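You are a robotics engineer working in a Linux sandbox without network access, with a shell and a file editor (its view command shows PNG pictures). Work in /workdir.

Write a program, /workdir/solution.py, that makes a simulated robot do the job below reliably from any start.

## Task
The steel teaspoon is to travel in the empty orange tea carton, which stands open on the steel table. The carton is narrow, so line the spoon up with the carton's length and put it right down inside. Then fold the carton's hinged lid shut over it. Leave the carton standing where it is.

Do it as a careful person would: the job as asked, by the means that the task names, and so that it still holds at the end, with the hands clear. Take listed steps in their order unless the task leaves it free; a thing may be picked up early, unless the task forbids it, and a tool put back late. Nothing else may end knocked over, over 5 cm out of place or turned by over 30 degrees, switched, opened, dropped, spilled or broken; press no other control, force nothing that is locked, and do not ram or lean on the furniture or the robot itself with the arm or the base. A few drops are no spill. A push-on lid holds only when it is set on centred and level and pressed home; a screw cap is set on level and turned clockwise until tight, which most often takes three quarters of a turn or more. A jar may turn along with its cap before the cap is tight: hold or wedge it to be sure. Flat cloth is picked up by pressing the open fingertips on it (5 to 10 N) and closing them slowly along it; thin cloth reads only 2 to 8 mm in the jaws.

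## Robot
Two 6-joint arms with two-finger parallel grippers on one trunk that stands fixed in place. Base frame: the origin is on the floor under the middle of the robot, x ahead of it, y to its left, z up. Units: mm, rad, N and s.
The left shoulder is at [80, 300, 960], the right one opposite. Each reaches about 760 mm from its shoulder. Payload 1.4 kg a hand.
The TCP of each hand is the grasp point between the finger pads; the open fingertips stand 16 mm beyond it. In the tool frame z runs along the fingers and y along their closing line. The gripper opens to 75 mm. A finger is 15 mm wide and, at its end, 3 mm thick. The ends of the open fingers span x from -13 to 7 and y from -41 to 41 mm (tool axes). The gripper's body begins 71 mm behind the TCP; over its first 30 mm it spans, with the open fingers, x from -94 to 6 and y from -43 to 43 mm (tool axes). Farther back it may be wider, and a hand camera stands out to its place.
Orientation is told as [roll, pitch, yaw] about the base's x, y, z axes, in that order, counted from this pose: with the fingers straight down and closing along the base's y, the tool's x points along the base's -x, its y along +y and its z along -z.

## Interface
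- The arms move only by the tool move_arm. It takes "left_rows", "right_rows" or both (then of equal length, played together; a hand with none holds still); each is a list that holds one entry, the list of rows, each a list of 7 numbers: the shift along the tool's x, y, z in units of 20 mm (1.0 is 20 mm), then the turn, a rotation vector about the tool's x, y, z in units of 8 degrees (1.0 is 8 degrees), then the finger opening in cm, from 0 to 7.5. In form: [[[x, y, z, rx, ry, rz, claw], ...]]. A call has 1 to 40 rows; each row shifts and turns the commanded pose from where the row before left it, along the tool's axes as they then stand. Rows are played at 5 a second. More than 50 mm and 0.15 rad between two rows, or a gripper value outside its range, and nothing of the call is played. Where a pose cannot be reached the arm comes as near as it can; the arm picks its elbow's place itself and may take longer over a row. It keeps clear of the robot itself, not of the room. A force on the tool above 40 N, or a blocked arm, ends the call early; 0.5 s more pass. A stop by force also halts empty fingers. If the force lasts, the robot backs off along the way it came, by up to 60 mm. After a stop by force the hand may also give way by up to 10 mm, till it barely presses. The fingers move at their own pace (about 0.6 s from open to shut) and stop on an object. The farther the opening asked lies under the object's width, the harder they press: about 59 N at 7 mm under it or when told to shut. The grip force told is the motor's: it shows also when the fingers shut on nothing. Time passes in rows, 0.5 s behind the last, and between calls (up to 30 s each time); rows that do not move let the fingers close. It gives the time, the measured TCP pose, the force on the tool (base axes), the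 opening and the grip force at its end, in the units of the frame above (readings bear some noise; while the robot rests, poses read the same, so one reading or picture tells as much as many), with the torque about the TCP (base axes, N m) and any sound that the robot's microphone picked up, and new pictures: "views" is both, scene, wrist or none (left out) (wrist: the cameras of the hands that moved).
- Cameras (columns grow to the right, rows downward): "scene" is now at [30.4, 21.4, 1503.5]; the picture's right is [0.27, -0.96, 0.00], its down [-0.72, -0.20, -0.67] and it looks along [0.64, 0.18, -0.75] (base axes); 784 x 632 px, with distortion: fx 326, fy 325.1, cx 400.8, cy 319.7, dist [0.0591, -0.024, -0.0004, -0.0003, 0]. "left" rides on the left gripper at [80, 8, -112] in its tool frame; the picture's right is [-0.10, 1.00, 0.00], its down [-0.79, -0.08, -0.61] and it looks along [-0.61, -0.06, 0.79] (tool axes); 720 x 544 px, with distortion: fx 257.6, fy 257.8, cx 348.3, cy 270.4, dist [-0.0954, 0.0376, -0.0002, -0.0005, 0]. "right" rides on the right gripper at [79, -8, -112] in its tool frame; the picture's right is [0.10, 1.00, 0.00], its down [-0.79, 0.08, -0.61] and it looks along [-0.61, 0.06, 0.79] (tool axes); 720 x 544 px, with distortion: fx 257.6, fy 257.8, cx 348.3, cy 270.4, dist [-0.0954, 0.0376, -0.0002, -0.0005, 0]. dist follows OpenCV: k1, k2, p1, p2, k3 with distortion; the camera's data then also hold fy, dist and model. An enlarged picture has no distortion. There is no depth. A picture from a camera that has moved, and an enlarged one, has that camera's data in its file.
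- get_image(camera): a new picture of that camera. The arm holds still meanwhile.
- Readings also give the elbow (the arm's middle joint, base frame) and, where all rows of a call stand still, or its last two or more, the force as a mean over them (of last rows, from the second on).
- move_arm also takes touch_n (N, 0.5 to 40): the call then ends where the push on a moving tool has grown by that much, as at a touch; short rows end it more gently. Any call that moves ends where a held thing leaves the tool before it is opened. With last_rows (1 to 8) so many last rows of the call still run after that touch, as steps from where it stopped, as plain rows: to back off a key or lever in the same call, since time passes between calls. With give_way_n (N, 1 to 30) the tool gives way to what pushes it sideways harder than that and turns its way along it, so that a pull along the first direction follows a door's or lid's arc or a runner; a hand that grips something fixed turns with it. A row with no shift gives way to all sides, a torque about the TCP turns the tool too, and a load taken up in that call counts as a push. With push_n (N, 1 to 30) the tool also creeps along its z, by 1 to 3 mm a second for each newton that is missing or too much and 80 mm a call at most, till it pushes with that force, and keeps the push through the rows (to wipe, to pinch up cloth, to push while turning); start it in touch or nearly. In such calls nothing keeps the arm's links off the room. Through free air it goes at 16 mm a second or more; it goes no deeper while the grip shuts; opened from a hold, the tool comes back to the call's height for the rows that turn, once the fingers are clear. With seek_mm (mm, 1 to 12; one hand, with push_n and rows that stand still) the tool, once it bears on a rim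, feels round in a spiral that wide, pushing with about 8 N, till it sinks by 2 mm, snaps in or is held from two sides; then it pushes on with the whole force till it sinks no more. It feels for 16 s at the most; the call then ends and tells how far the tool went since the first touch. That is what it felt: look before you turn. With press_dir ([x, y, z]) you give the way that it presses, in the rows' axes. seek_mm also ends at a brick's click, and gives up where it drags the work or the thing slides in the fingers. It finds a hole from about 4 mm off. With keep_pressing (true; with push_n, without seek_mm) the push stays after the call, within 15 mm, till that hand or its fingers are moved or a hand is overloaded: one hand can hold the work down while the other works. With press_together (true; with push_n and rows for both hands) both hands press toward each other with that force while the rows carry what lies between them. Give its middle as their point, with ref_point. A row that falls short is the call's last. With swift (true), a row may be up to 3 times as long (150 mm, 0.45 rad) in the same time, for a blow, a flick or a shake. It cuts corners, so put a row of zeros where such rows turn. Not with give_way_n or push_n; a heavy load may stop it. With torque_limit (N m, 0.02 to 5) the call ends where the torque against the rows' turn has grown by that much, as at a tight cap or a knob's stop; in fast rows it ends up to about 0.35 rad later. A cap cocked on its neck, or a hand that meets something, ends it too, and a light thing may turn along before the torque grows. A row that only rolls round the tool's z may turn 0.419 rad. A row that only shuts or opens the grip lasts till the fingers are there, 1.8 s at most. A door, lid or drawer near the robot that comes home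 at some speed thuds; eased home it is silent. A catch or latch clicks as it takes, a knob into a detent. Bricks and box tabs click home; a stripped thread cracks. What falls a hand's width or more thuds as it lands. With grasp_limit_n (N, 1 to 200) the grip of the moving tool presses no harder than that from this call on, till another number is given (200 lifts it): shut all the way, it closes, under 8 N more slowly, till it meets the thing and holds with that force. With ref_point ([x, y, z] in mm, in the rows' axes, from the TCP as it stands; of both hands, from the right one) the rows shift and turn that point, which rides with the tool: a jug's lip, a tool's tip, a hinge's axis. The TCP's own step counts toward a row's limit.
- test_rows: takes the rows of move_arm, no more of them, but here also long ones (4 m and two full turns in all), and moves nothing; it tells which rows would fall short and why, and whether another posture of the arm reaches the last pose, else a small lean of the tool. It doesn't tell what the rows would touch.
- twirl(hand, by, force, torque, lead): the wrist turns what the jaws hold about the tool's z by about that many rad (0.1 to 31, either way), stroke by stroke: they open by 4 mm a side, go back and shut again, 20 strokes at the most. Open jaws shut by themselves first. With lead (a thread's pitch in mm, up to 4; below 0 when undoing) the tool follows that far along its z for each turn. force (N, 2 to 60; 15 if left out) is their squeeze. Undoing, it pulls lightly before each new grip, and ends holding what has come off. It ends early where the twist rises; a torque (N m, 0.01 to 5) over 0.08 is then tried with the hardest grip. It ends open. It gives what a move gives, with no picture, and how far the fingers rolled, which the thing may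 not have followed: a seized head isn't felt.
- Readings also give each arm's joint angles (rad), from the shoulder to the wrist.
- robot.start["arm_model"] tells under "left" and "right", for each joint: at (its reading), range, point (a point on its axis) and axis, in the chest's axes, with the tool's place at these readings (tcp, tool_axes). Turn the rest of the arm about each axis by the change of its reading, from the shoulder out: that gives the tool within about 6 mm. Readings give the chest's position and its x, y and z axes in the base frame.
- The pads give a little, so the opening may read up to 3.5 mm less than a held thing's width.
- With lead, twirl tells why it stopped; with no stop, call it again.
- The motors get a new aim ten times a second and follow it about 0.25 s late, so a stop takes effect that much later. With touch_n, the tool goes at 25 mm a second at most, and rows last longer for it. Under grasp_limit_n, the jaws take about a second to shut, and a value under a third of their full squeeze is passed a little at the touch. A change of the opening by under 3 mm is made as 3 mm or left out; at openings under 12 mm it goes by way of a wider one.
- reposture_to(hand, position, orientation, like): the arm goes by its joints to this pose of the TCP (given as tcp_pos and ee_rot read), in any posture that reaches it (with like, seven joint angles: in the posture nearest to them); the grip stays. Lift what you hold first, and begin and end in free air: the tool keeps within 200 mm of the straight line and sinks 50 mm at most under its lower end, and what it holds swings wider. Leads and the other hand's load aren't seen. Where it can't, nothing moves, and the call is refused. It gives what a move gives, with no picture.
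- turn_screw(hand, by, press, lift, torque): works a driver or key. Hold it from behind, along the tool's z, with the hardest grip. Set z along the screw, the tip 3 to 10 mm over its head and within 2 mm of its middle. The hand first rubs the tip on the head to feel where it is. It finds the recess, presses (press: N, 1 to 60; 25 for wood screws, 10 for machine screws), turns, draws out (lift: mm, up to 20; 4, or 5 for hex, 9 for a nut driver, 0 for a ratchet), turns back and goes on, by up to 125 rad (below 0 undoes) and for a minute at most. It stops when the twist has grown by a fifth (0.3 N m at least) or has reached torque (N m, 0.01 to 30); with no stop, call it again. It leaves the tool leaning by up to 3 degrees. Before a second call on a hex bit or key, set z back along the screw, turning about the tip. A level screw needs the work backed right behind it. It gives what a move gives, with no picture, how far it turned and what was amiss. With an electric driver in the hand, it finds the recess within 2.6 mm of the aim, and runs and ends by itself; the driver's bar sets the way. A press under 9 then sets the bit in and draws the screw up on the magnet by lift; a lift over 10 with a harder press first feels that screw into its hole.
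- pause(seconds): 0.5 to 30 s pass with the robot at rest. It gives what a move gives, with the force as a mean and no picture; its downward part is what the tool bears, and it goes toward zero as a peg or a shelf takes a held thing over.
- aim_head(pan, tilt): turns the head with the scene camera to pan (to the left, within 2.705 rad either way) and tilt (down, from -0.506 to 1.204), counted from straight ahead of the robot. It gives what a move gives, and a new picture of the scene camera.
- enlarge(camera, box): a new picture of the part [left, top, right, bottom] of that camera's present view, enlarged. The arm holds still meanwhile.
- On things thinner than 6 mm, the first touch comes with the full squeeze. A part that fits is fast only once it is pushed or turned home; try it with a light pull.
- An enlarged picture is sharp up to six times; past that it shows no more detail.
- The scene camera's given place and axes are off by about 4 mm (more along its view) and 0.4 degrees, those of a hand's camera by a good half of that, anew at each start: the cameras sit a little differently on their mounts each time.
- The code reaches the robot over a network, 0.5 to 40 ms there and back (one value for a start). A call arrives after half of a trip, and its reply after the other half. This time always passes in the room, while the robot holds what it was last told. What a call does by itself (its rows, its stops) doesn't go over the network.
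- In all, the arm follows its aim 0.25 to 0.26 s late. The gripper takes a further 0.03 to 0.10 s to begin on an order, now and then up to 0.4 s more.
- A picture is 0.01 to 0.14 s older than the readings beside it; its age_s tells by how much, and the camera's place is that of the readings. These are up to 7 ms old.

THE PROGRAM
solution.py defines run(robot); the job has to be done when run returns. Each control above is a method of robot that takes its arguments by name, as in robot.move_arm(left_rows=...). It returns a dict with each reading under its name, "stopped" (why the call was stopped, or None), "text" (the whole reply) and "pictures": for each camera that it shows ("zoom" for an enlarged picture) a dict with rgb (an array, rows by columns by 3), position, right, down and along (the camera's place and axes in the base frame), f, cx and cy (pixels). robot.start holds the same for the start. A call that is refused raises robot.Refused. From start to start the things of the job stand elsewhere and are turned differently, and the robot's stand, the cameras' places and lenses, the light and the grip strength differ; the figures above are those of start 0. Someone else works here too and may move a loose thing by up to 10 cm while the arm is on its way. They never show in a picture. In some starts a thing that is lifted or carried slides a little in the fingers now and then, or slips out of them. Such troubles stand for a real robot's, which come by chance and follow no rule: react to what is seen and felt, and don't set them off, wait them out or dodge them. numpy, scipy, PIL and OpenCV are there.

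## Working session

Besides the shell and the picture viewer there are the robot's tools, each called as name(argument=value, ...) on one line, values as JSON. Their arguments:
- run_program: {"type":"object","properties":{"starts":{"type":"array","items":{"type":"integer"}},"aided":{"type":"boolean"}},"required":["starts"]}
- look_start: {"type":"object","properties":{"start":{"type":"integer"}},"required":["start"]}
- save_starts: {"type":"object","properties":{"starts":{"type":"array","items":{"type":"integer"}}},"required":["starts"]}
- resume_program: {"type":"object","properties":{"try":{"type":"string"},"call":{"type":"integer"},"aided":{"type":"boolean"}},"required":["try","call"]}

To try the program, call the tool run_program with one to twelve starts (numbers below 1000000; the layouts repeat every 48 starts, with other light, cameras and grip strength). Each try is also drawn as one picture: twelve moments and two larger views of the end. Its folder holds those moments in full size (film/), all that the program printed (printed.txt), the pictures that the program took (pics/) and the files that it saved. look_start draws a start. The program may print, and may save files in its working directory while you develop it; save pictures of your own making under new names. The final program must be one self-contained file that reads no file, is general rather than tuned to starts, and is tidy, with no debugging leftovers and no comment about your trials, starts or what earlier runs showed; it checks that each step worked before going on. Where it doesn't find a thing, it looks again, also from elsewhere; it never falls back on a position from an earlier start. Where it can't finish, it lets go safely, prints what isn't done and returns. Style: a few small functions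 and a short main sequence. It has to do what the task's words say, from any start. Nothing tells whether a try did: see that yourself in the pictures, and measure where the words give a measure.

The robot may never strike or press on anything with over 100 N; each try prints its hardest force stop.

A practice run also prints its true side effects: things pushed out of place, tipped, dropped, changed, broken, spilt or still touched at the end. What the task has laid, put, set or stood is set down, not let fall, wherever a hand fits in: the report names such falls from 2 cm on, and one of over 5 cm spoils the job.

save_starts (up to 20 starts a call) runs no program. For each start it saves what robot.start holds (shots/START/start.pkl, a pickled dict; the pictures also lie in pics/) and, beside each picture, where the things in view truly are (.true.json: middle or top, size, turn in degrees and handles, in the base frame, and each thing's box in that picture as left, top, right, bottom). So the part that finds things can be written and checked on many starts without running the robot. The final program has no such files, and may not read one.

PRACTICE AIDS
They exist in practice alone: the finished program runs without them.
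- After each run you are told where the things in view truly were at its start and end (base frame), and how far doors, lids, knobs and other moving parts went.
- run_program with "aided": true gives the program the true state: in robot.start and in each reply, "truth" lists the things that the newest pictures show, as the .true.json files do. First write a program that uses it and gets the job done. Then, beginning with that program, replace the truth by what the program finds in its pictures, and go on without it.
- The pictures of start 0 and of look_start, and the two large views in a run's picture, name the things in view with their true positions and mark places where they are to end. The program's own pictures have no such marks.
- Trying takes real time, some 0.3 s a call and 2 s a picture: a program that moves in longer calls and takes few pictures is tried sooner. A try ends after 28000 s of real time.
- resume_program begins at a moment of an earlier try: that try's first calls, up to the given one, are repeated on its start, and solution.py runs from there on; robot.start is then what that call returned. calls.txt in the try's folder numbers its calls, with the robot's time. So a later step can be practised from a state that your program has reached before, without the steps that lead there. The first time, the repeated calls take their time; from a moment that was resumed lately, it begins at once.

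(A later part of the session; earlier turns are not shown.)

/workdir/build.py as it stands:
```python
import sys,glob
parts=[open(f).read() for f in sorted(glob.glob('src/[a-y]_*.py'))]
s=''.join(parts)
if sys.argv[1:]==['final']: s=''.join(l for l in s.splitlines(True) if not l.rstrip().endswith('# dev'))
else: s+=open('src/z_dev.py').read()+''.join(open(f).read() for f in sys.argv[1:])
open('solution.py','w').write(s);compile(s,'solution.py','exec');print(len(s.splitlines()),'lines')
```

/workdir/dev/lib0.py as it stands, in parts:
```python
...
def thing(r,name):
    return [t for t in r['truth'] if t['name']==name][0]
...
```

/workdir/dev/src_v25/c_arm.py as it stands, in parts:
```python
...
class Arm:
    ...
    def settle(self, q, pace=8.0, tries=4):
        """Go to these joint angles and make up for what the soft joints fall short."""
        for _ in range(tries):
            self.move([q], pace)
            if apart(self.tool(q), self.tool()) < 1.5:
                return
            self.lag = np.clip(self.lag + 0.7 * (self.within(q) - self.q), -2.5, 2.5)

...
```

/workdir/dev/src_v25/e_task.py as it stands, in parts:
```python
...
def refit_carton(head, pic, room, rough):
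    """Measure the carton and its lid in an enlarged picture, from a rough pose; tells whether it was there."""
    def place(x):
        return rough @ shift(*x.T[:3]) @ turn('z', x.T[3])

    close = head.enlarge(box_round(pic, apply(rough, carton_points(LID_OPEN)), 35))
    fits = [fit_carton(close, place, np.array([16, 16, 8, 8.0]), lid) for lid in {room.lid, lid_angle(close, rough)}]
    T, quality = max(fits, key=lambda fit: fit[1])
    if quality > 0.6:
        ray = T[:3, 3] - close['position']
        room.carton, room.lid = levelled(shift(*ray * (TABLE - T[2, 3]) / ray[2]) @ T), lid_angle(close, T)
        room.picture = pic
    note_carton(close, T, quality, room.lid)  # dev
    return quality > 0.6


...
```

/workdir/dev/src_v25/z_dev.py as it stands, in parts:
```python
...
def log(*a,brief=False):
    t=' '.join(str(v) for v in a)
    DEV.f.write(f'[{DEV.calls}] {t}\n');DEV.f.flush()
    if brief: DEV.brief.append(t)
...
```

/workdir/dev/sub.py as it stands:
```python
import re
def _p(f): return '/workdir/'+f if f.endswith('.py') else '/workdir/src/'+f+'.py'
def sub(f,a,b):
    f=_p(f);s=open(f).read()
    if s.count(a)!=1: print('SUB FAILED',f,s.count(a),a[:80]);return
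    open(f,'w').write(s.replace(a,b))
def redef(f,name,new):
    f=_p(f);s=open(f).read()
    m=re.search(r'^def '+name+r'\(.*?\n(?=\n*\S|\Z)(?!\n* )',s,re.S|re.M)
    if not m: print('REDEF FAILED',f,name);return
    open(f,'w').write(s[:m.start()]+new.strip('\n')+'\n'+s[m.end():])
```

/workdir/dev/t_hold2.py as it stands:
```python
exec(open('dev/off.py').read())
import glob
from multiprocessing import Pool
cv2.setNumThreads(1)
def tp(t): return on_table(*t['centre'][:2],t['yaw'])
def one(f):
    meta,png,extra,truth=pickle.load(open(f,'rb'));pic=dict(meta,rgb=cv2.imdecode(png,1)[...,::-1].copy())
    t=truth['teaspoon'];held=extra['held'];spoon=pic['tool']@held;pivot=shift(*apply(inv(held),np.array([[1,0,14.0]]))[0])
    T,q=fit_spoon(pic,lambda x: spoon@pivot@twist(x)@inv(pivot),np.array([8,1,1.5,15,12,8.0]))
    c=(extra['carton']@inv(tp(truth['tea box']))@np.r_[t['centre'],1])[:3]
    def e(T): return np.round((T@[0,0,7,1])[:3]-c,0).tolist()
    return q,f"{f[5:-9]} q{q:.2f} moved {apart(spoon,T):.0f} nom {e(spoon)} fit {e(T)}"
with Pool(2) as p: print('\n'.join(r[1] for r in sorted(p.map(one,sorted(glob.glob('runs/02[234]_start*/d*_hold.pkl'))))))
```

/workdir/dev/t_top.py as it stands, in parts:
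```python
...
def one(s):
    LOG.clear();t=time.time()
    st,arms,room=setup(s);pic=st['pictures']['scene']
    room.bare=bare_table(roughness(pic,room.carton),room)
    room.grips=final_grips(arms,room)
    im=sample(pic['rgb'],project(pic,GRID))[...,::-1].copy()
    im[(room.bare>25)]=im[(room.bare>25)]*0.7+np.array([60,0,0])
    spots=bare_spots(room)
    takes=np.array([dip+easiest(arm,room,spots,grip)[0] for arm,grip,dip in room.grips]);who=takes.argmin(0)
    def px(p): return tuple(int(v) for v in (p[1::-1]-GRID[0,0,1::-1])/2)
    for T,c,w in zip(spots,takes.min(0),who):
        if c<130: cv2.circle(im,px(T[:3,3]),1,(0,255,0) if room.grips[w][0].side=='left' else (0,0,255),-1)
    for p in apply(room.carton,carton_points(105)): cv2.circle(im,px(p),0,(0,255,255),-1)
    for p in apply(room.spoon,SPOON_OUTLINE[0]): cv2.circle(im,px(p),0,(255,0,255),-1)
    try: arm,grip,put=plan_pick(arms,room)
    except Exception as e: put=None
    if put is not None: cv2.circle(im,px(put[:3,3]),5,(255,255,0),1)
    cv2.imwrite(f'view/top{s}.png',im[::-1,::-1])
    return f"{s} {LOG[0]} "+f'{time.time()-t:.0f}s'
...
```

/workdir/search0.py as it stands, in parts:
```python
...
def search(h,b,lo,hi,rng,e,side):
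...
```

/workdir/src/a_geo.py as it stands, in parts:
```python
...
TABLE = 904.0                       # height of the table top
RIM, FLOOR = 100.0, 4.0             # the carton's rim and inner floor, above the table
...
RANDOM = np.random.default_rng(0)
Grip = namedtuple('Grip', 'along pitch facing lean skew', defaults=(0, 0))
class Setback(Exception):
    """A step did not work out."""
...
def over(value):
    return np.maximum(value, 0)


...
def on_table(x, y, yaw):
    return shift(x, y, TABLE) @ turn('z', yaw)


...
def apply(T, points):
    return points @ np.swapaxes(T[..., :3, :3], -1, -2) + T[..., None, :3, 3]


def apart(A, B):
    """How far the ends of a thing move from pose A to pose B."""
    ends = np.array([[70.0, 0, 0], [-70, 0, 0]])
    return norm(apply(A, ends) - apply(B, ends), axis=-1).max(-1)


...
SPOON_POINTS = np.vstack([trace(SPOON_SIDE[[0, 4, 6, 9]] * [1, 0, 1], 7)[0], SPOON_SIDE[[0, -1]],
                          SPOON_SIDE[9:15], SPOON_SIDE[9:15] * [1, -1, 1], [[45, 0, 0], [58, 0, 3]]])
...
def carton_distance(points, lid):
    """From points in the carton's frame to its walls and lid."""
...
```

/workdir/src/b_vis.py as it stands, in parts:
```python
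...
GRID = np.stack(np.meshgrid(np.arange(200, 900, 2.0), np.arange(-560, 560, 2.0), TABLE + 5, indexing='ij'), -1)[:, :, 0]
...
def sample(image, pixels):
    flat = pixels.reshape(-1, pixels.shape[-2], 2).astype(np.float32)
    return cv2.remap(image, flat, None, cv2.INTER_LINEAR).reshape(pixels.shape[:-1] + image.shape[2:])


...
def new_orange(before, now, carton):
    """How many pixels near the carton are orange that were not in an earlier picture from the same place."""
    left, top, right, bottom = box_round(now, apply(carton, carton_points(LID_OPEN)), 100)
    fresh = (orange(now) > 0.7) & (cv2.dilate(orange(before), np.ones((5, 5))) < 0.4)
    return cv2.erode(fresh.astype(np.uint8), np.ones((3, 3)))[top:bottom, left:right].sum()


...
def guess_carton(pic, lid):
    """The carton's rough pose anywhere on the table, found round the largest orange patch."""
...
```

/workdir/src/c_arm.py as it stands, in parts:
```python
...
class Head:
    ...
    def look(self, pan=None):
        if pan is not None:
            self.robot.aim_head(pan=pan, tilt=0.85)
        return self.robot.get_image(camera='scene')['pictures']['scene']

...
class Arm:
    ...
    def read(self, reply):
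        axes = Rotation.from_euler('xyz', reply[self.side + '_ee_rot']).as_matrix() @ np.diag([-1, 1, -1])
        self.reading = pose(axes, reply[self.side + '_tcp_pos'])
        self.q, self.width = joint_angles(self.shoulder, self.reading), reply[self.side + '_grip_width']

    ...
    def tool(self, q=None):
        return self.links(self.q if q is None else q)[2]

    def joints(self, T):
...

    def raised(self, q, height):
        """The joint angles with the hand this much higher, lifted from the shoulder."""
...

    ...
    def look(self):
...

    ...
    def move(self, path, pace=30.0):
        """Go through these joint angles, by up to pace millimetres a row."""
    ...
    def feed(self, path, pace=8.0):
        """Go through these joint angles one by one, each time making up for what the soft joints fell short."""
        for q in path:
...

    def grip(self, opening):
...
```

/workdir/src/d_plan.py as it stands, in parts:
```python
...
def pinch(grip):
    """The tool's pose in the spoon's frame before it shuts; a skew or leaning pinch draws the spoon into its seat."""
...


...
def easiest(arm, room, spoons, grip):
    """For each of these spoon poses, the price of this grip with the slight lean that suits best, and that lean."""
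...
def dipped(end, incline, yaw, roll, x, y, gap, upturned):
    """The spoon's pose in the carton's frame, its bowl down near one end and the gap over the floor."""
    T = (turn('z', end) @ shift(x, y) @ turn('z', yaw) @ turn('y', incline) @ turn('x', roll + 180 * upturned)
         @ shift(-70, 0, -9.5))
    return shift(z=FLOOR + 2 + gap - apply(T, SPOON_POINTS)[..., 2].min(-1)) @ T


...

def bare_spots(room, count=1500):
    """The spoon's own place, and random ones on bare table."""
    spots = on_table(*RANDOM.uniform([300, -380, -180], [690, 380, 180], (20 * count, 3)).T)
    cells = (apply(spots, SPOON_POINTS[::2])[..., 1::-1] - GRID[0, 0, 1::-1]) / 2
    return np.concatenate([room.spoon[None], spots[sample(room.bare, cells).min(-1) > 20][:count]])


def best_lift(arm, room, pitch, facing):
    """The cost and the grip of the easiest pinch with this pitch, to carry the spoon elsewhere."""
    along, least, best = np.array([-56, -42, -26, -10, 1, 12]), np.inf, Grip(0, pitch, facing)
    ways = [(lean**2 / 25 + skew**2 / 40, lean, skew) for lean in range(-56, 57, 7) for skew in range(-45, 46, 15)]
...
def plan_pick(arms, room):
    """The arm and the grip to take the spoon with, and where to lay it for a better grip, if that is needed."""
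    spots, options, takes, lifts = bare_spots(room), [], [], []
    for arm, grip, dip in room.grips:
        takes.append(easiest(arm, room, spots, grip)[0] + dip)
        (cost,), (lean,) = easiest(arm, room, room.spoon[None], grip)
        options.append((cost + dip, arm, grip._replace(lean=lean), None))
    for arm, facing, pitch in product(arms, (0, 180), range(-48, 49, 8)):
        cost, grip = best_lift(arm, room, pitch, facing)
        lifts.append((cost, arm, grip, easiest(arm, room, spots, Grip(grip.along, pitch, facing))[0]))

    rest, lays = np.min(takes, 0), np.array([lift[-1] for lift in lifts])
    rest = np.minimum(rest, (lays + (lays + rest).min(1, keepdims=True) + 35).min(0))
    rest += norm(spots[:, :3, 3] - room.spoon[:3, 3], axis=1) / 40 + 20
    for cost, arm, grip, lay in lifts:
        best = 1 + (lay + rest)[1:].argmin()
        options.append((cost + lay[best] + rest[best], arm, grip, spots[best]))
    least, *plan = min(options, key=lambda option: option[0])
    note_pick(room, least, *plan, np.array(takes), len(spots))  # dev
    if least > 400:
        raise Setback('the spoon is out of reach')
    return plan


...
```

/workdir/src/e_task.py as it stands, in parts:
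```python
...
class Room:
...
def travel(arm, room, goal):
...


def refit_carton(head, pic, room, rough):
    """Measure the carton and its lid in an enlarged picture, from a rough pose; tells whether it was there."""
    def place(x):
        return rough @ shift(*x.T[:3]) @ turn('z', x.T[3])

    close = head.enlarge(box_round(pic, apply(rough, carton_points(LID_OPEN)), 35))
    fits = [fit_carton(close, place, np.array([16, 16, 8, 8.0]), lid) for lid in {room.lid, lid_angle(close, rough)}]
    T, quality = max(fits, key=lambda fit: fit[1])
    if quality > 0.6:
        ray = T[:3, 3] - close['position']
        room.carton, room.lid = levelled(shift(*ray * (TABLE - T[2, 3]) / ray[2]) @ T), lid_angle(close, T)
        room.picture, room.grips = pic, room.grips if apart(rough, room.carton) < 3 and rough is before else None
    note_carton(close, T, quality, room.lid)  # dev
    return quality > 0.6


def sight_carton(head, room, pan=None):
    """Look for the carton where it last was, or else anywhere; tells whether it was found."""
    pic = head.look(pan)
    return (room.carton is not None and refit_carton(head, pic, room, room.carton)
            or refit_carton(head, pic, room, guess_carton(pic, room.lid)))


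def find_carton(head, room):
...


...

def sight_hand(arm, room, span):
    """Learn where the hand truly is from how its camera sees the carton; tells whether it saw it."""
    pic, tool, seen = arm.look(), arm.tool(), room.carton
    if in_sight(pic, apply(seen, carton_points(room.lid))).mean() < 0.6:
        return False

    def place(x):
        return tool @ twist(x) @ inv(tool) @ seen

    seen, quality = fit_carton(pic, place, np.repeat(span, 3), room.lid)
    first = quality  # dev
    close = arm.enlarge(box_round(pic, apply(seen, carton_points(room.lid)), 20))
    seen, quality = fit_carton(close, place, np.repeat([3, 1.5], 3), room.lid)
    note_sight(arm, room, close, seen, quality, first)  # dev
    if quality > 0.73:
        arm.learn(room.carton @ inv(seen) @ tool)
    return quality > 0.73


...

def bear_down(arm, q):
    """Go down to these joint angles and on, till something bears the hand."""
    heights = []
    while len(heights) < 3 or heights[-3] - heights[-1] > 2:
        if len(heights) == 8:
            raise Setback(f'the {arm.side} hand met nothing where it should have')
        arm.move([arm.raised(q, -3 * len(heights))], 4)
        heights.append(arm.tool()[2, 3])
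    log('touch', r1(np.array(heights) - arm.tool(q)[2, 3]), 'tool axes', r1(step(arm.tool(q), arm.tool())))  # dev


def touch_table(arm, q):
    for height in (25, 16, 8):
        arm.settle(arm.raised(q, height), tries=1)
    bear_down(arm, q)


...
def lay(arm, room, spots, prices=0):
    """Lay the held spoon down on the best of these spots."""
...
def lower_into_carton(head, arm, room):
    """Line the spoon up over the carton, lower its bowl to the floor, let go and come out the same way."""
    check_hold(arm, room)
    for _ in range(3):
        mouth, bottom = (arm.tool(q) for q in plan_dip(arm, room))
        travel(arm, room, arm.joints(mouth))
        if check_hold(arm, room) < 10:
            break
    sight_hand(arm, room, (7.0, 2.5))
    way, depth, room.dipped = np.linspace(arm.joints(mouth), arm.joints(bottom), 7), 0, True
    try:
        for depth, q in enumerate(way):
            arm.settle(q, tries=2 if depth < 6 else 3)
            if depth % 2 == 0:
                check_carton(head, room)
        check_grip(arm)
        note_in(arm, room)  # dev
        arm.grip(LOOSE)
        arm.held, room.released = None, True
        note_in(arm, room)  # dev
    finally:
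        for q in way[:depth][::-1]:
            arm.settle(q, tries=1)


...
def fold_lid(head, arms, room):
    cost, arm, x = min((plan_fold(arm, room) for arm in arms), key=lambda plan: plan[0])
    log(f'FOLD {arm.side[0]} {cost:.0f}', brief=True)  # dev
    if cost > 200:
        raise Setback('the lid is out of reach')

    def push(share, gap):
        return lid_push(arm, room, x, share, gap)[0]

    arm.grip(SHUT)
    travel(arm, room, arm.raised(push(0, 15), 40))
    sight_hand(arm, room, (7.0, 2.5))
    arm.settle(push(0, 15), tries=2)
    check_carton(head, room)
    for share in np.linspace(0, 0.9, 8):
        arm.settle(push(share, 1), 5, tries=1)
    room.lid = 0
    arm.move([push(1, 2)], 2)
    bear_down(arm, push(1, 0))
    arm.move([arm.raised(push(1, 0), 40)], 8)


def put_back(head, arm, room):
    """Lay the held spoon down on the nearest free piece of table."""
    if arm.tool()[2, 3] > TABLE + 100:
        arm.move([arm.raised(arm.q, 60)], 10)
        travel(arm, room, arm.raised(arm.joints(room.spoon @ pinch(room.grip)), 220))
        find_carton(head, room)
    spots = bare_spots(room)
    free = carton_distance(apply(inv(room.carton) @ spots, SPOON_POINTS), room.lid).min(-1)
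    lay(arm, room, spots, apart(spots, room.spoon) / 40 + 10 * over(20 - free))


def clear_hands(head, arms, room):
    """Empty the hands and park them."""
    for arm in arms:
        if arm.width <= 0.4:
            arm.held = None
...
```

```bash
cd /workdir && cat > /tmp/e.py <<'EOF'
exec(open('dev/sub.py').read())
s=open('src/e_task.py').read()
a=s.index('def sight_carton');b=s.index('def sight_hand')
open('src/e_task.py','w').write(s[:a]+'''def find_carton(head, room, pans=(None, 0.5, -0.3, 0.1)):
    """Find the carton where it last was, or else anywhere; tells whether it has moved."""
    before = room.carton
    for pan in pans:
        pic = head.look(pan)
        if (before is not None and refit_carton(head, pic, room, before)
                or refit_carton(head, pic, room, guess_carton(pic, room.lid))):
            moved = before is None or apart(before, room.carton) > 3
            room.grips = None if moved else room.grips
            return moved
    raise Setback('the carton was not found')


def carton_moved(head, room):
    """Tells whether the carton has moved since it was last found, though an arm may hide much of it."""
    count = new_orange(room.picture, head.look(), room.carton)
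    log('new orange', count)  # dev
    return count > 25


def check_carton(head, room):
    if carton_moved(head, room):
        raise Setback('the carton has been moved')


'''+s[b:])
sub('e_task',"room.picture, room.grips = pic, room.grips if apart(rough, room.carton) < 3 and rough is before else None","room.picture = pic")
sub('e_task',"""    for height in (25, 16, 8):
        arm.settle(arm.raised(q, height), tries=1)
""","""    arm.feed([arm.raised(q, height) for height in (25, 16, 8)])
""")
sub('e_task',"""    way, depth, room.dipped = np.linspace(arm.joints(mouth), arm.joints(bottom), 7), 0, True
    try:
        for depth, q in enumerate(way):
            arm.settle(q, tries=2 if depth < 6 else 3)
            if depth % 2 == 0:
""","""    way, depth, room.dipped = np.linspace(arm.joints(mouth), arm.joints(bottom), 10), 0, True
    try:
        for depth, q in enumerate(way):
            arm.feed([q])
            if depth % 3 == 0:
""")
sub('e_task',"""        for q in way[:depth][::-1]:
            arm.settle(q, tries=1)
""","""        arm.feed(way[:depth][::-1])
""")
sub('e_task',"arm.settle(push(0, 15), tries=2)","arm.feed([push(0, 15)] * 2)")
sub('e_task',"""    for share in np.linspace(0, 0.9, 8):
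        arm.settle(push(share, 1), 5, tries=1)
""","""    arm.feed([push(share, 1) for share in np.linspace(0, 0.9, 8)], 5)
""")
redef('e_task','put_back','''
def put_back(head, arm, room):
    """Lay the held spoon down on a free piece of table near the place that it was taken from."""
    berth = 20
    if carton_moved(head, room):
        arm.move([arm.raised(arm.q, 60)], 10)
        travel(arm, room, arm.raised(arm.joints(room.spoon @ pinch(room.grip)), 200))
        try:
            find_carton(head, room, [None])
        except Setback:                 # the arm hides it
            berth = 130
    spots = bare_spots(room)
    free = carton_distance(apply(inv(room.carton) @ spots, SPOON_POINTS), room.lid).min(-1)
    lay(arm, room, spots, apart(spots, room.spoon) / 40 + 10 * over(berth - free))
''')
sub('d_plan',"FLOOR + 2 + gap","FLOOR + 4 + gap")
EOF
python /tmp/e.py; python build.py; python dev/t_hold2.py | head -12
```

```text
1357 lines
024_start38/d31 q0.00 moved 26 nom [3.0, -4.0, 22.0] fit [6.0, -9.0, 33.0]
024_start46/d12 q0.00 moved 0 nom [0.0, -2.0, 1.0] fit [0.0, -2.0, 1.0]
024_start46/d13 q0.00 moved 0 nom [2.0, 0.0, -1.0] fit [2.0, 0.0, -1.0]
024_start38/d45 q0.21 moved 17 nom [-10.0, 16.0, 2.0] fit [-5.0, 20.0, -4.0]
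024_start38/d44 q0.32 moved 16 nom [7.0, -6.0, 22.0] fit [18.0, -9.0, 24.0]
024_start42/d50 q0.36 moved 26 nom [6.0, -1.0, -3.0] fit [16.0, 1.0, 2.0]
023_start41/d27 q0.49 moved 11 nom [1.0, -7.0, 7.0] fit [-3.0, -2.0, 3.0]
024_start38/d21 q0.49 moved 23 nom [11.0, -5.0, 17.0] fit [3.0, -4.0, 7.0]
023_start41/d28 q0.51 moved 8 nom [-3.0, 3.0, -0.0] fit [-2.0, 1.0, 4.0]
024_start38/d26 q0.57 moved 5 nom [11.0, -6.0, 6.0] fit [6.0, -4.0, 5.0]
023_start11/d42 q0.63 moved 2 nom [2.0, 5.0, 2.0] fit [2.0, 4.0, 1.0]
022_start24/d20 q0.66 moved 2 nom [-7.0, -1.0, -2.0] fit [-6.0, -0.0, -3.0]
```

```bash
cd /workdir && cat > /tmp/e.py <<'EOF'
exec(open('dev/sub.py').read())
sub('e_task',"""    berth = 20
    if carton_moved(head, room):
        arm.move([arm.raised(arm.q, 60)], 10)
""","""    berth = 20
    if arm.tool()[2, 3] > TABLE + RIM:
        arm.move([arm.raised(arm.q, 40)], 10)
    if carton_moved(head, room):
""")
EOF
python /tmp/e.py; python build.py
```

```text
1358 lines
```

run_program(starts=[5,12,15,18,19,23], aided=true)

```text
start 5: the program ran to its end; ended at 263 s after 176 calls; force stops 0; side effects: none; picture: runs/027_start5/film.png
truly, at the start (base frame, mm): teaspoon middle [575.0, -11.0, 911.0], turned -110.0 degrees; tea box middle [534.0, 211.0, 954.0], turned -128.0 degrees; tea box lid middle [563.0, 188.0, 1036.0], turned to 105.0 degrees (shut 0.0, open 105.0); can opener head middle [345.0, 643.0, 917.0], slid to -0.0 (shut 0.0, open 100.0); red jar lid middle [648.0, 466.0, 907.0], turned -90.0 degrees
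truly, at the end (base frame, mm): teaspoon middle [538.0, 213.0, 915.0], turned -140.0 degrees; tea box middle [535.0, 211.0, 954.0], turned -128.0 degrees; tea box lid middle [532.0, 213.0, 1005.0], turned to -0.0 degrees (shut 0.0, open 105.0); can opener crank middle [253.0, 643.0, 1017.0], turned to 0.0 degrees (shut 0.0, open 360.0); silver drive wheel middle [370.0, 643.0, 953.0], turned to 0.0 degrees (shut 0.0, open 360.0); can opener head middle [345.0, 643.0, 917.0], slid to -0.0 (shut 0.0, open 100.0); red jar lid middle [648.0, 466.0, 907.0], turned -90.0 degrees
truly, parts that move: tea box lid turns from 0 (shut) to 105 (open) degrees: 105 at the start, -0 to 105 on the way, -0 at the end; can opener head slides from 0 (shut) to 100 (open) mm: -0 at the start, -0 to -0 on the way, -0 at the end; can opener crank turns from 0 (shut) to 360 (open) degrees: 0 at the start, 0 to 0 on the way, 0 at the end; silver drive wheel turns from 0 (shut) to 360 (open) degrees: 0 at the start, 0 to 0 on the way, 0 at the end
STAGE 75 r f0 s1 p48 l0 k0 | PICK 49 l f0 s-42 p-8 l7 k0 | DIP 47/6 | in [-3.0, 1.0, 11.0] 18 | FOLD r 6 | FOLD l 0 | DONE lid 0.0 | cpu 44 calls 176

start 12: the program ran to its end; ended at 230 s after 153 calls; force stops 0; side effects: none; picture: runs/027_start12/film.png
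truly, at the start (base frame, mm): teaspoon middle [642.0, -133.0, 911.0], turned 36.0 degrees; tea box middle [494.0, -1.0, 954.0], turned 31.0 degrees; tea box lid middle [475.0, 31.0, 1036.0], turned to 105.0 degrees (shut 0.0, open 105.0); silver drive wheel middle [270.0, 543.0, 953.0], turned to 0.0 degrees (shut 0.0, open 360.0); can opener head middle [245.0, 543.0, 917.0], slid to -0.0 (shut 0.0, open 100.0); red jar lid middle [548.0, 374.0, 907.0], turned -90.0 degrees; can opener crank middle [153.0, 543.0, 1017.0], turned to 0.0 degrees (shut 0.0, open 360.0)
truly, at the end (base frame, mm): tea box middle [496.0, 0.0, 954.0], turned 31.0 degrees; tea box lid middle [498.0, -3.0, 1005.0], turned to -0.0 degrees (shut 0.0, open 105.0); can opener crank middle [153.0, 543.0, 1017.0], turned to 0.0 degrees (shut 0.0, open 360.0); red jar lid middle [548.0, 374.0, 907.0], turned -90.0 degrees; can opener head middle [245.0, 543.0, 917.0], slid to -0.0 (shut 0.0, open 100.0)
truly, parts that move: tea box lid turns from 0 (shut) to 105 (open) degrees: 105 at the start, -0 to 105 on the way, -0 at the end; silver drive wheel turns from 0 (shut) to 360 (open) degrees: 0 at the start, 0 to 0 on the way, 0 at the end; can opener head slides from 0 (shut) to 100 (open) mm: -0 at the start, -0 to -0 on the way, -0 at the end; can opener crank turns from 0 (shut) to 360 (open) degrees: 0 at the start, 0 to 0 on the way, 0 at the end
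STAGE 71 r f180 s1 p-48 l0 k0 | PICK 45 r f0 s-43 p0 l0 k0 | DIP 45/5 | in [2.0, 8.0, 11.0] 18 | FOLD l 0 | DONE lid 1.5 | cpu 42 calls 153

start 15: the program ran to its end; ended at 229 s after 154 calls; force stops 0; side effects: none; picture: runs/027_start15/film.png
truly, at the start (base frame, mm): teaspoon middle [575.0, -138.0, 911.0], turned -103.0 degrees; tea box middle [471.0, 168.0, 954.0], turned -169.0 degrees; tea box lid middle [478.0, 131.0, 1036.0], turned to 105.0 degrees (shut 0.0, open 105.0); red jar lid middle [507.0, 350.0, 907.0], turned -90.0 degrees; silver drive wheel middle [270.0, 593.0, 953.0], turned to 0.0 degrees (shut 0.0, open 360.0); can opener head middle [245.0, 593.0, 917.0], slid to -0.0 (shut 0.0, open 100.0)
truly, at the end (base frame, mm): teaspoon middle [473.0, 170.0, 915.0], turned -167.0 degrees; tea box middle [471.0, 169.0, 954.0], turned -168.0 degrees; tea box lid middle [470.0, 171.0, 1005.0], turned to -0.0 degrees (shut 0.0, open 105.0); red jar lid middle [507.0, 350.0, 907.0], turned -90.0 degrees; silver drive wheel middle [270.0, 593.0, 953.0], turned to 0.0 degrees (shut 0.0, open 360.0); can opener head middle [245.0, 593.0, 917.0], slid to -0.0 (shut 0.0, open 100.0)
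truly, parts that move: tea box lid turns from 0 (shut) to 105 (open) degrees: 105 at the start, -0 to 105 on the way, -0 at the end; silver drive wheel turns from 0 (shut) to 360 (open) degrees: 0 at the start, 0 to 0 on the way, 0 at the end; can opener head slides from 0 (shut) to 100 (open) mm: -0 at the start, -0 to -0 on the way, -0 at the end; can opener crank turns from 0 (shut) to 360 (open) degrees: 0 at the start, 0 to 0 on the way, 0 at the end
STAGE 77 r f0 s1 p48 l0 k0 | PICK 54 l f0 s-37 p-24 l7 k0 | DIP 48/5 | in [-2.0, -1.0, 11.0] 12 | FOLD r 0 | DONE lid 1.5 | cpu 40 calls 154

start 18: the program ran to its end; ended at 224 s after 150 calls; force stops 0; side effects: none; picture: runs/027_start18/film.png
truly, at the start (base frame, mm): teaspoon middle [492.0, 1.0, 911.0], turned -48.0 degrees; tea box middle [416.0, 179.0, 954.0], turned -55.0 degrees; tea box lid middle [447.0, 200.0, 1036.0], turned to 105.0 degrees (shut 0.0, open 105.0); can opener head middle [245.0, 643.0, 917.0], slid to -0.0 (shut 0.0, open 100.0)
truly, at the end (base frame, mm): tea box middle [416.0, 179.0, 954.0], turned -54.0 degrees; tea box lid middle [414.0, 176.0, 1005.0], turned to -0.0 degrees (shut 0.0, open 105.0); red jar lid middle [548.0, 505.0, 907.0], turned -90.0 degrees; silver drive wheel middle [270.0, 643.0, 953.0], turned to 0.0 degrees (shut 0.0, open 360.0); can opener head middle [245.0, 643.0, 917.0], slid to -0.0 (shut 0.0, open 100.0)
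truly, parts that move: tea box lid turns from 0 (shut) to 105 (open) degrees: 105 at the start, -0 to 105 on the way, -0 at the end; can opener head slides from 0 (shut) to 100 (open) mm: -0 at the start, -0 to -0 on the way, -0 at the end; silver drive wheel turns from 0 (shut) to 360 (open) degrees: 0 at the start, 0 to 0 on the way, 0 at the end; can opener crank turns from 0 (shut) to 360 (open) degrees: 0 at the start, 0 to 0 on the way, 0 at the end
STAGE 73 l f180 s1 p-24 l0 k15 | PICK 45 l f0 s-41 p-16 l0 k0 | DIP 38/9 | in [2.0, 10.0, 11.0] 18 | FOLD l 9 | DONE lid 1.5 | cpu 42 calls 150

start 19: the program ran to its end; ended at 175 s after 121 calls; force stops 0; side effects: none; picture: runs/027_start19/film.png
truly, at the start (base frame, mm): teaspoon middle [474.0, -210.0, 911.0], turned -124.0 degrees; tea box middle [573.0, 195.0, 954.0], turned -154.0 degrees; tea box lid middle [589.0, 161.0, 1036.0], turned to 105.0 degrees (shut 0.0, open 105.0); red jar lid middle [592.0, 400.0, 907.0], turned -90.0 degrees; can opener head middle [245.0, 643.0, 917.0], slid to -0.0 (shut 0.0, open 100.0)
truly, at the end (base frame, mm): teaspoon middle [578.0, 197.0, 915.0], turned -151.0 degrees; tea box middle [576.0, 196.0, 954.0], turned -155.0 degrees; tea box lid middle [574.0, 199.0, 1005.0], turned to -0.0 degrees (shut 0.0, open 105.0); red jar lid middle [592.0, 400.0, 907.0], turned -90.0 degrees; can opener head middle [245.0, 643.0, 917.0], slid to -0.0 (shut 0.0, open 100.0)
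truly, parts that move: tea box lid turns from 0 (shut) to 105 (open) degrees: 105 at the start, -0 to 105 on the way, -0 at the end; can opener head slides from 0 (shut) to 100 (open) mm: -0 at the start, -0 to -0 on the way, -0 at the end; silver drive wheel turns from 0 (shut) to 360 (open) degrees: 0 at the start, 0 to 0 on the way, 0 at the end; can opener crank turns from 0 (shut) to 360 (open) degrees: 0 at the start, 0 to 0 on the way, 0 at the end
PICK 59 r f0 s-37 p8 l0 k0 | DIP 58/3 | in [-3.0, 0.0, 11.0] 13 | FOLD r 5 | DONE lid 1.5 | cpu 30 calls 121

start 23: the program ran to its end; ended at 240 s after 154 calls; force stops 0; side effects: none; picture: runs/027_start23/film.png
truly, at the start (base frame, mm): teaspoon middle [498.0, -189.0, 911.0], turned -40.0 degrees; tea box middle [581.0, 154.0, 954.0], turned -143.0 degrees; tea box lid middle [603.0, 124.0, 1036.0], turned to 105.0 degrees (shut 0.0, open 105.0); red jar lid middle [506.0, 400.0, 907.0], turned -90.0 degrees; can opener head middle [345.0, 643.0, 917.0], slid to -0.0 (shut 0.0, open 100.0)
truly, at the end (base frame, mm): teaspoon middle [589.0, 149.0, 915.0], turned -147.0 degrees; tea box middle [582.0, 155.0, 954.0], turned -143.0 degrees; tea box lid middle [580.0, 157.0, 1006.0], turned to 0.9 degrees (shut 0.0, open 105.0); red jar lid middle [506.0, 400.0, 907.0], turned -90.0 degrees; can opener crank middle [253.0, 643.0, 1017.0], turned to 0.0 degrees (shut 0.0, open 360.0); can opener head middle [345.0, 643.0, 917.0], slid to -0.0 (shut 0.0, open 100.0)
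truly, parts that move: tea box lid turns from 0 (shut) to 105 (open) degrees: 105 at the start, 0.9 to 105 on the way, 0.9 at the end; can opener head slides from 0 (shut) to 100 (open) mm: -0 at the start, -0 to -0 on the way, -0 at the end; can opener crank turns from 0 (shut) to 360 (open) degrees: 0 at the start, 0 to 0 on the way, 0 at the end; silver drive wheel turns from 0 (shut) to 360 (open) degrees: 0 at the start, 0 to 0 on the way, 0 at the end
STAGE 69 r f180 s1 p-24 l0 k0 | PICK 43 l f0 s-43 p-8 l0 k0 | DIP 43/7 | in [-2.0, 9.0, 11.0] 13 | FOLD r 6 | DONE lid 1.5 | cpu 39 calls 154
```

```bash
cd /workdir && cat > dev/stat_slip.py <<'EOF'
import glob,re,sys
from collections import defaultdict
G=defaultdict(list)
for f in sorted(glob.glob('runs/0*_start*/log.txt')):
    L=open(f).read().split('\n');out=[];cur=None;moves=0
    for l in L:
        if re.search(r'\] (PICK|STAGE) ',l): cur=l.split()[1][0];moves=None
        if re.search(r'\] touch',l) and cur and moves is None: moves=0
        if ' mv ' in l and moves is not None: moves+=1
        m=re.search(r'\] width (\S+)',l)
        if m: out.append(cur+('' if float(m[1])>3 else 'f' if float(m[1])>.4 else '0'));moves=0;lifted=True
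        m=re.search(r'STOP stopped in row (\d+).*left the tool',l)
        if m:
            prev=L[L.index(l)-1];n=re.search(r'mv . (\d+)',prev)[1]
            before=[x for x in L[:L.index(l)] if re.search(r'\] (width|PICK|STAGE)',x)][-1]
            if 'width' in before: out[-1]+=f'!{moves}:{m[1]}'
            else: out.append(f'{cur}!lift{m[1]}/{n}')
        if 'not held by' in l and out and 'f' not in out[-1]: out[-1]+='~'
    if out and int(f[5:8])>=14: G[int(f.split('start')[1].split('/')[0])].append(f[5:8]+' '+' '.join(map(str,out)))
for k in sorted(G): print(k,' || '.join(G[k])[:330])
EOF
python dev/stat_slip.py
```

```text
Traceback (most recent call last):
  File "/workdir/dev/stat_slip.py", line 15, in <module>
    before=[x for x in L[:L.index(l)] if re.search(r'\] (width|PICK|STAGE)',x)][-1]
           ~~~~~~~~~~~~~~~~~~~~~~~~~~~~~~~~~~~~~~~~~~~~~~~~~~~~~~~~~~~~~~~~~~~~^^^^
IndexError: list index out of range
```

```bash
cd /workdir && sed -i "s#runs/0\*_start\*/log.txt')):#runs/0*_start*/log.txt')):\n    if int(f[5:8])<14: continue#; s#before=\[x for x in L\[:L.index(l)\] if re.search(r'\\\\\] (width|PICK|STAGE)',x)\]\[-1\]#before=([''] + [x for x in L[:L.index(l)] if re.search(r'\\\\] (width|PICK|STAGE)',x)])[-1]#" dev/stat_slip.py && python dev/stat_slip.py
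```

```text
Traceback (most recent call last):
  File "/workdir/dev/stat_slip.py", line 12, in <module>
    if m: out.append(cur+('' if float(m[1])>3 else 'f' if float(m[1])>.4 else '0'));moves=0;lifted=True
                     ~~~^^~~~~~~~~~~~~~~~~~~~~~~~~~~~~~~~~~~~~~~~~~~~~~~~~~~~~~~~~
TypeError: unsupported operand type(s) for +: 'NoneType' and 'str'
```

```bash
cd /workdir && sed -i "s#out=\[\];cur=None#out=[];cur='?'#" dev/stat_slip.py && python dev/stat_slip.py
```

```text
1 017 ?!lift5/10
2 021 ?0 ?0 ?f ?f ?f ?0 ?0 ?f ?f ?0 || 026 P
3 015 P!lift5/9 || 016 P!lift1/19 P!lift10/10 || 018 S!lift9/9
4 024 S P
5 021 ?f ?f ?0 ? ?f ?0 ?f ?f || 026 S P!lift8/9 P!1:3 S P!lift8/9 S P!lift8/8 S!lift7/9 S P~!12:8 || 027 S P
6 026 P
7 026 S P
8 022 S Pf Pf S P
9 026 Pf P P
10 026 Sf S P
11 023 S P!1:8 S!lift8/8 S P!1:4 P
12 027 S P
13 022 Sf S P
14 017 ?!lift10/10
15 027 S P
17 017 ?!lift3/3 ?!lift4/9 || 022 S0 S Pf Pf Pf Pf Pf Pf Pf P!10:2 || 023 S P
18 027 S P
19 027 P
21 017 ?!lift8/10 ?!lift4/18 ?!lift10/10 ?!lift7/10 ?!lift6/10 ?!lift10/10 ?!lift8/10 ?!lift8/10 || 018 S!lift8/9
22 022 S P!lift6/9 P!lift4/9 P!lift7/9 P
23 027 S P
24 021 ?f ?0 ?0 ?f ? ?0 || 022 S P
25 024 S P || 025 P P P P P P0 P P P P P P P P P P P P P P!1:4 P P P P P
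33 023 S P!1:5 P!23:10 S!lift8/8 P0 Sf P
36 017 ?!lift4/18 ?!lift10/10 ?!lift7/10 ?!lift10/10 ?!lift10/10 ?!lift5/10 ?!lift6/10 ?!lift7/10 ?!lift9/10 ?!lift12/18 ?!lift5/10
38 024 P!lift8/8 P0 P!1:7 P!1:3 P!1:8 P0 S!lift8/8 P
39 022 S0 S0 S0 S0 S0 S0 S0 Sf P!1:6 S P!lift9/9 P!1:26 P || 023 S0 S0 S0 S0 S0 Sf S!lift8/9 S S!lift9/9 S P!1:5 P
41 023 S!1:16 P0 S P
42 024 Pf P0 P!lift6/9 P0 S P0 P!lift2/7 S P || 025 P P P P P P P!1:4 P!lift9/9 P P!lift8/9 P!1:4 P P P P P P P!1:14 P P P!lift8/8 P!lift9/9
45 024 P || 025 P Pf P P P P P P P P!lift9/9 P P Pf P P P Pf Pf P P P Pf Pf P P
46 024 P || 025 P0 P P P!lift6/9 Pf P P P P P P P P P P!lift8/9 P!lift8/9 P P P
47 023 Sf P
```

```bash
cd /workdir && for r in 026_start9 027_start5 027_start23 027_start19; do echo $r; grep -A24 '\] FOLD' runs/$r/log.txt | head -26 | tail -12 | cut -c1-140; done
```

```text
026_start9
[218]    mv r 4 [533.0, 45.0, 1028.0] miss [-0.6, -0.1, 3.2] 0.4 F [4.0, 1.0, 0.0] w 0.0  
[219]    mv r 6 [532.0, 47.0, 1024.0] miss [0.2, 0.7, 5.7] 0.6 F [3.0, 1.0, 1.0] w 0.0  
[220]    mv r 2 [532.0, 46.0, 1023.0] miss [0.1, 0.3, 6.7] 0.7 F [2.0, 1.0, 2.0] w 0.0  
[221]    mv r 2 [533.0, 47.0, 1023.0] miss [0.3, 0.4, 9.2] 1.0 F [1.0, -1.0, 2.0] w 0.0  
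[222]    mv r 2 [532.0, 47.0, 1022.0] miss [-0.1, 0.6, 11.7] 1.4 F [2.0, -0.0, 2.0] w 0.0  
[222] touch [6.8, 6.4, 5.9] tool axes [-5.3, 2.5, -1.0, 0.0, -0.8, -0.4]
[223]    mv r 7 [528.0, 45.0, 1053.0] miss [0.3, 1.0, -3.8] 0.4 F [4.0, 1.0, -1.0] w 0.0  
[224]    mv r 18 [312.0, -303.0, 1184.0] miss [1.1, 0.9, -1.3] 0.6 F [-0.0, 2.0, -1.0] w 0.0  
[226] carton o30 q0.92 lid 6.0 [579.6, 98.2, 905.0] [5.7, -1.4, 1.0, 0.0, 0.0, 0.3]
[226] fold l 0 [0.0, 43.0, 140.0, 36.0, 57.0, -0.0, 0.0, -0.0]
[226] fold r 1 [2.0, 43.0, 121.0, -16.0, 3.0, -2.0, 6.0, -0.0]
[226] FOLD l 0
027_start5
[144]    mv r 3 [495.0, 161.0, 1025.0] miss [-0.2, -1.6, 2.4] 0.1 F [5.0, 3.0, 0.0] w 0.0  
[145]    mv r 6 [494.0, 163.0, 1019.0] miss [0.1, -0.9, 3.2] 0.4 F [5.0, 2.0, 1.0] w 0.0  
[146]    mv r 2 [494.0, 164.0, 1020.0] miss [0.2, -0.4, 5.7] 0.5 F [4.0, 1.0, -1.0] w 0.0  
[147]    mv r 2 [494.0, 164.0, 1020.0] miss [0.4, 0.1, 9.0] 1.1 F [4.0, 2.0, 2.0] w 0.0  
[148]    mv r 2 [495.0, 165.0, 1020.0] miss [0.4, 0.3, 12.2] 1.4 F [1.0, 0.0, 1.0] w 0.0  
[148] touch [5.8, 6.1, 6.4] tool axes [-3.3, -5.4, -0.9, 0.5, 0.1, -0.7]
[149]    mv r 7 [490.0, 162.0, 1049.0] miss [-0.3, 0.7, -5.3] 0.7 F [1.0, 1.0, -2.0] w 0.0  
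[150]    mv r 23 [309.0, -303.0, 1187.0] miss [3.0, 3.8, 1.4] 0.8 F [1.0, 1.0, 1.0] w 0.0  
[152] carton o22 q0.88 lid 9.0 [536.3, 206.8, 900.5] [2.6, 3.6, -3.5, 0.0, 0.0, -0.6]
[152] fold l 0 [0.0, 43.0, 125.0, -11.0, -97.0, 0.0, -0.0, -0.0]
[152] fold r 3 [28.0, 43.0, 109.0, -22.0, -96.0, -2.0, -0.0, 1.0]
[152] FOLD l 0
027_start23
[145]    mv r 3 [528.0, 118.0, 1037.0] miss [-0.3, -0.1, 2.1] 0.2 F [6.0, 3.0, 2.0] w 0.0  
[146]    mv r 4 [526.0, 122.0, 1029.0] miss [-0.3, 0.2, 3.5] 0.3 F [4.0, 3.0, 1.0] w 0.0  
[147]    mv r 6 [524.0, 123.0, 1022.0] miss [-0.4, -0.3, 3.1] 0.5 F [3.0, 2.0, 1.0] w 0.0  
[148]    mv r 2 [524.0, 123.0, 1020.0] miss [-0.8, -0.2, 3.1] 0.5 F [4.0, 2.0, 1.0] w 0.0  
[149]    mv r 2 [524.0, 123.0, 1020.0] miss [-0.9, -0.4, 6.1] 0.8 F [2.0, 2.0, 2.0] w 0.0  
[150]    mv r 2 [524.0, 123.0, 1018.0] miss [-1.5, -0.8, 7.3] 0.8 F [-3.0, -4.0, -1.0] w 0.0  
[150] touch [3.1, 3.1, 1.4] tool axes [-0.4, 1.0, -1.3, -0.1, -0.2, -0.0]
[151]    mv r 7 [521.0, 120.0, 1049.0] miss [0.1, -0.1, -7.0] 0.8 F [1.0, -0.0, -2.0] w 0.0  
[152]    mv r 19 [321.0, -299.0, 1174.0] miss [0.7, 2.1, -0.1] 0.4 F [2.0, 2.0, 2.0] w 0.0  
[154] carton o22 q0.81 lid 1.5 [586.0, 155.3, 904.6] [-3.4, 2.2, 0.6, 0.0, 0.0, -0.6]
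[154] DONE lid 1.5
[154] cpu 39 calls 154
027_start19
[112]    mv r 3 [523.0, 170.0, 1034.0] miss [-0.2, 1.0, 2.0] 0.2 F [-1.0, -0.0, 2.0] w 0.0  
[113]    mv r 4 [522.0, 172.0, 1025.0] miss [0.5, 0.1, 1.5] 0.2 F [5.0, 3.0, 3.0] w 0.0  
[114]    mv r 5 [520.0, 174.0, 1015.0] miss [0.1, -0.3, -2.0] 0.3 F [2.0, 0.0, 1.0] w 0.0  ['heard: thud']
[115]    mv r 2 [521.0, 174.0, 1015.0] miss [0.4, 0.0, -0.5] 0.2 F [1.0, 0.0, 2.0] w 0.0  
[116]    mv r 2 [521.0, 174.0, 1014.0] miss [0.4, -0.1, 2.0] 0.7 F [1.0, -1.0, 2.0] w 0.0  
[117]    mv r 2 [521.0, 174.0, 1014.0] miss [0.4, 0.2, 4.8] 1.0 F [-1.0, -2.0, 2.0] w 0.0  
[117] touch [-0.5, -1.1, -1.3] tool axes [1.2, 0.5, 1.0, 0.4, 0.1, -0.3]
[118]    mv r 7 [519.0, 173.0, 1036.0] miss [2.8, 1.9, -19.0] 1.5 F [8.0, 4.0, 0.0] w 0.0  
[119]    mv r 22 [319.0, -299.0, 1175.0] miss [1.1, 3.8, 1.6] 0.6 F [2.0, 1.0, 3.0] w 0.0  
[121] carton o18 q0.74 lid 1.5 [577.6, 197.9, 898.9] [-2.3, -1.1, -5.1, 0.0, 0.0, 0.6]
[121] DONE lid 1.5
[121] cpu 30 calls 121
```

```bash
cd /workdir && cat > /tmp/e.py <<'EOF'
exec(open('dev/sub.py').read())
sub('e_task','''def bear_down(arm, q):
    """Go down to these joint angles and on, till something bears the hand."""
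    heights = []
    while len(heights) < 3 or heights[-3] - heights[-1] > 2:
        if len(heights) == 8:
''','''def bear_down(arm, q, steps=2):
    """Go down to these joint angles and on, till something has borne the hand for this many steps."""
    heights = []
    while len(heights) <= steps or heights[-1 - steps] - heights[-1] > 2:
        if len(heights) == steps + 7:
''')
sub('e_task',"bear_down(arm, push(1, 0))","bear_down(arm, push(1, 0), 4)")
redef('d_plan','bare_spots','''
def bare_spots(room, count=1500):
    """The spoon's own place and random ones on bare table, with a price on those near an edge or another thing."""
    spots = on_table(*RANDOM.uniform([300, -380, -180], [690, 380, 180], (20 * count, 3)).T)
    spots[0] = room.spoon
    cells = (apply(spots, SPOON_POINTS[::2])[..., 1::-1] - GRID[0, 0, 1::-1]) / 2
    free = sample(room.bare, cells).min(-1)
    chosen = np.r_[0, 1 + np.flatnonzero(free[1:] > 20)[:count]]
    return spots[chosen], over(90 - free[chosen]) / 4
''')
sub('d_plan',"spots, options, takes, lifts = bare_spots(room), [], [], []","(spots, prices), options, takes, lifts = bare_spots(room), [], [], []")
sub('d_plan',"rest, lays = np.min(takes, 0), np.array([lift[-1] for lift in lifts])","rest, lays = np.min(takes, 0), np.array([lift[-1] for lift in lifts])")
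sub('d_plan',"easiest(arm, room, spots, Grip(grip.along, pitch, facing))[0]))","prices + easiest(arm, room, spots, Grip(grip.along, pitch, facing))[0]))")
sub('e_task',"    spots = bare_spots(room)\n","    spots, prices = bare_spots(room)\n")
sub('e_task',"lay(arm, room, spots, apart(spots, room.spoon) / 40","lay(arm, room, spots, prices + apart(spots, room.spoon) / 20")
sub('dev/t_top.py',"spots=bare_spots(room)","spots=bare_spots(room)[0]")
EOF
python /tmp/e.py; python build.py; grep -n "prices" src/*.py;  timeout 560 python dev/t_top.py 26 27 28 29 30 31 32 34 35 36 37 40 43 44 15 21
```

```text
1361 lines
src/d_plan.py:254:    (spots, prices), options, takes, lifts = bare_spots(room), [], [], []
src/d_plan.py:261:        lifts.append((cost, arm, grip, prices + easiest(arm, room, spots, Grip(grip.along, pitch, facing))[0]))
src/e_task.py:229:def lay(arm, room, spots, prices=0):
src/e_task.py:233:    best = (cost + prices).argmin()
src/e_task.py:315:    spots, prices = bare_spots(room)
src/e_task.py:317:    lay(arm, room, spots, prices + apart(spots, room.spoon) / 20 + 10 * over(berth - free))
26 55 (dir 55 1st 44 best 44 n1501) r f0 s-38 p8 l0.0 k0 11s
27 59 (dir 59 1st 50 best 46 n1501) r f0 s-34 p-8 l7.0 k0 11s
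28 79 (dir 139 1st 48 best 48 n1501) r f180 s1 p-40 l0 k0 -> [430. 115.] 12s
29 86 (dir 93 1st 45 best 45 n1501) r f180 s1 p-40 l0 k0 -> [489.  93.] 12s
30 48 (dir 48 1st 48 best 48 n1501) r f0 s-43 p8 l0.0 k0 11s
31 51 (dir 51 1st 40 best 40 n1501) r f0 s-43 p8 l0.0 k0 11s
32 72 (dir 72 1st 42 best 42 n1501) r f0 s-42 p24 l-7.0 k0 11s
34 51 (dir 51 1st 51 best 51 n1501) r f0 s-42 p8 l0.0 k0 11s
35 76 (dir 97 1st 44 best 44 n1501) r f180 s1 p-8 l0 k0 -> [ 502. -172.] 12s
36 65 (dir 65 1st 47 best 47 n1501) r f0 s-43 p16 l7.0 k0 12s
37 81 (dir 168 1st 52 best 52 n1501) r f180 s1 p-48 l0 k0 -> [ 498. -128.] 11s
40 69 (dir 69 1st 50 best 50 n1501) l f0 s-43 p24 l-7.0 k0 11s
43 59 (dir 59 1st 46 best 46 n1501) r f0 s-43 p16 l-7.0 k0 12s
44 83 (dir 105 1st 45 best 45 n1501) r f0 s1 p48 l0 k0 -> [ 515. -187.] 11s
15 76 (dir 103 1st 45 best 45 n1501) r f0 s1 p40 l0 k0 -> [ 439. -114.] 12s
21 90 (dir 202 1st 59 best 59 n1501) r f0 s1 p8 l0 k0 -> [444. -45.] 11s
```

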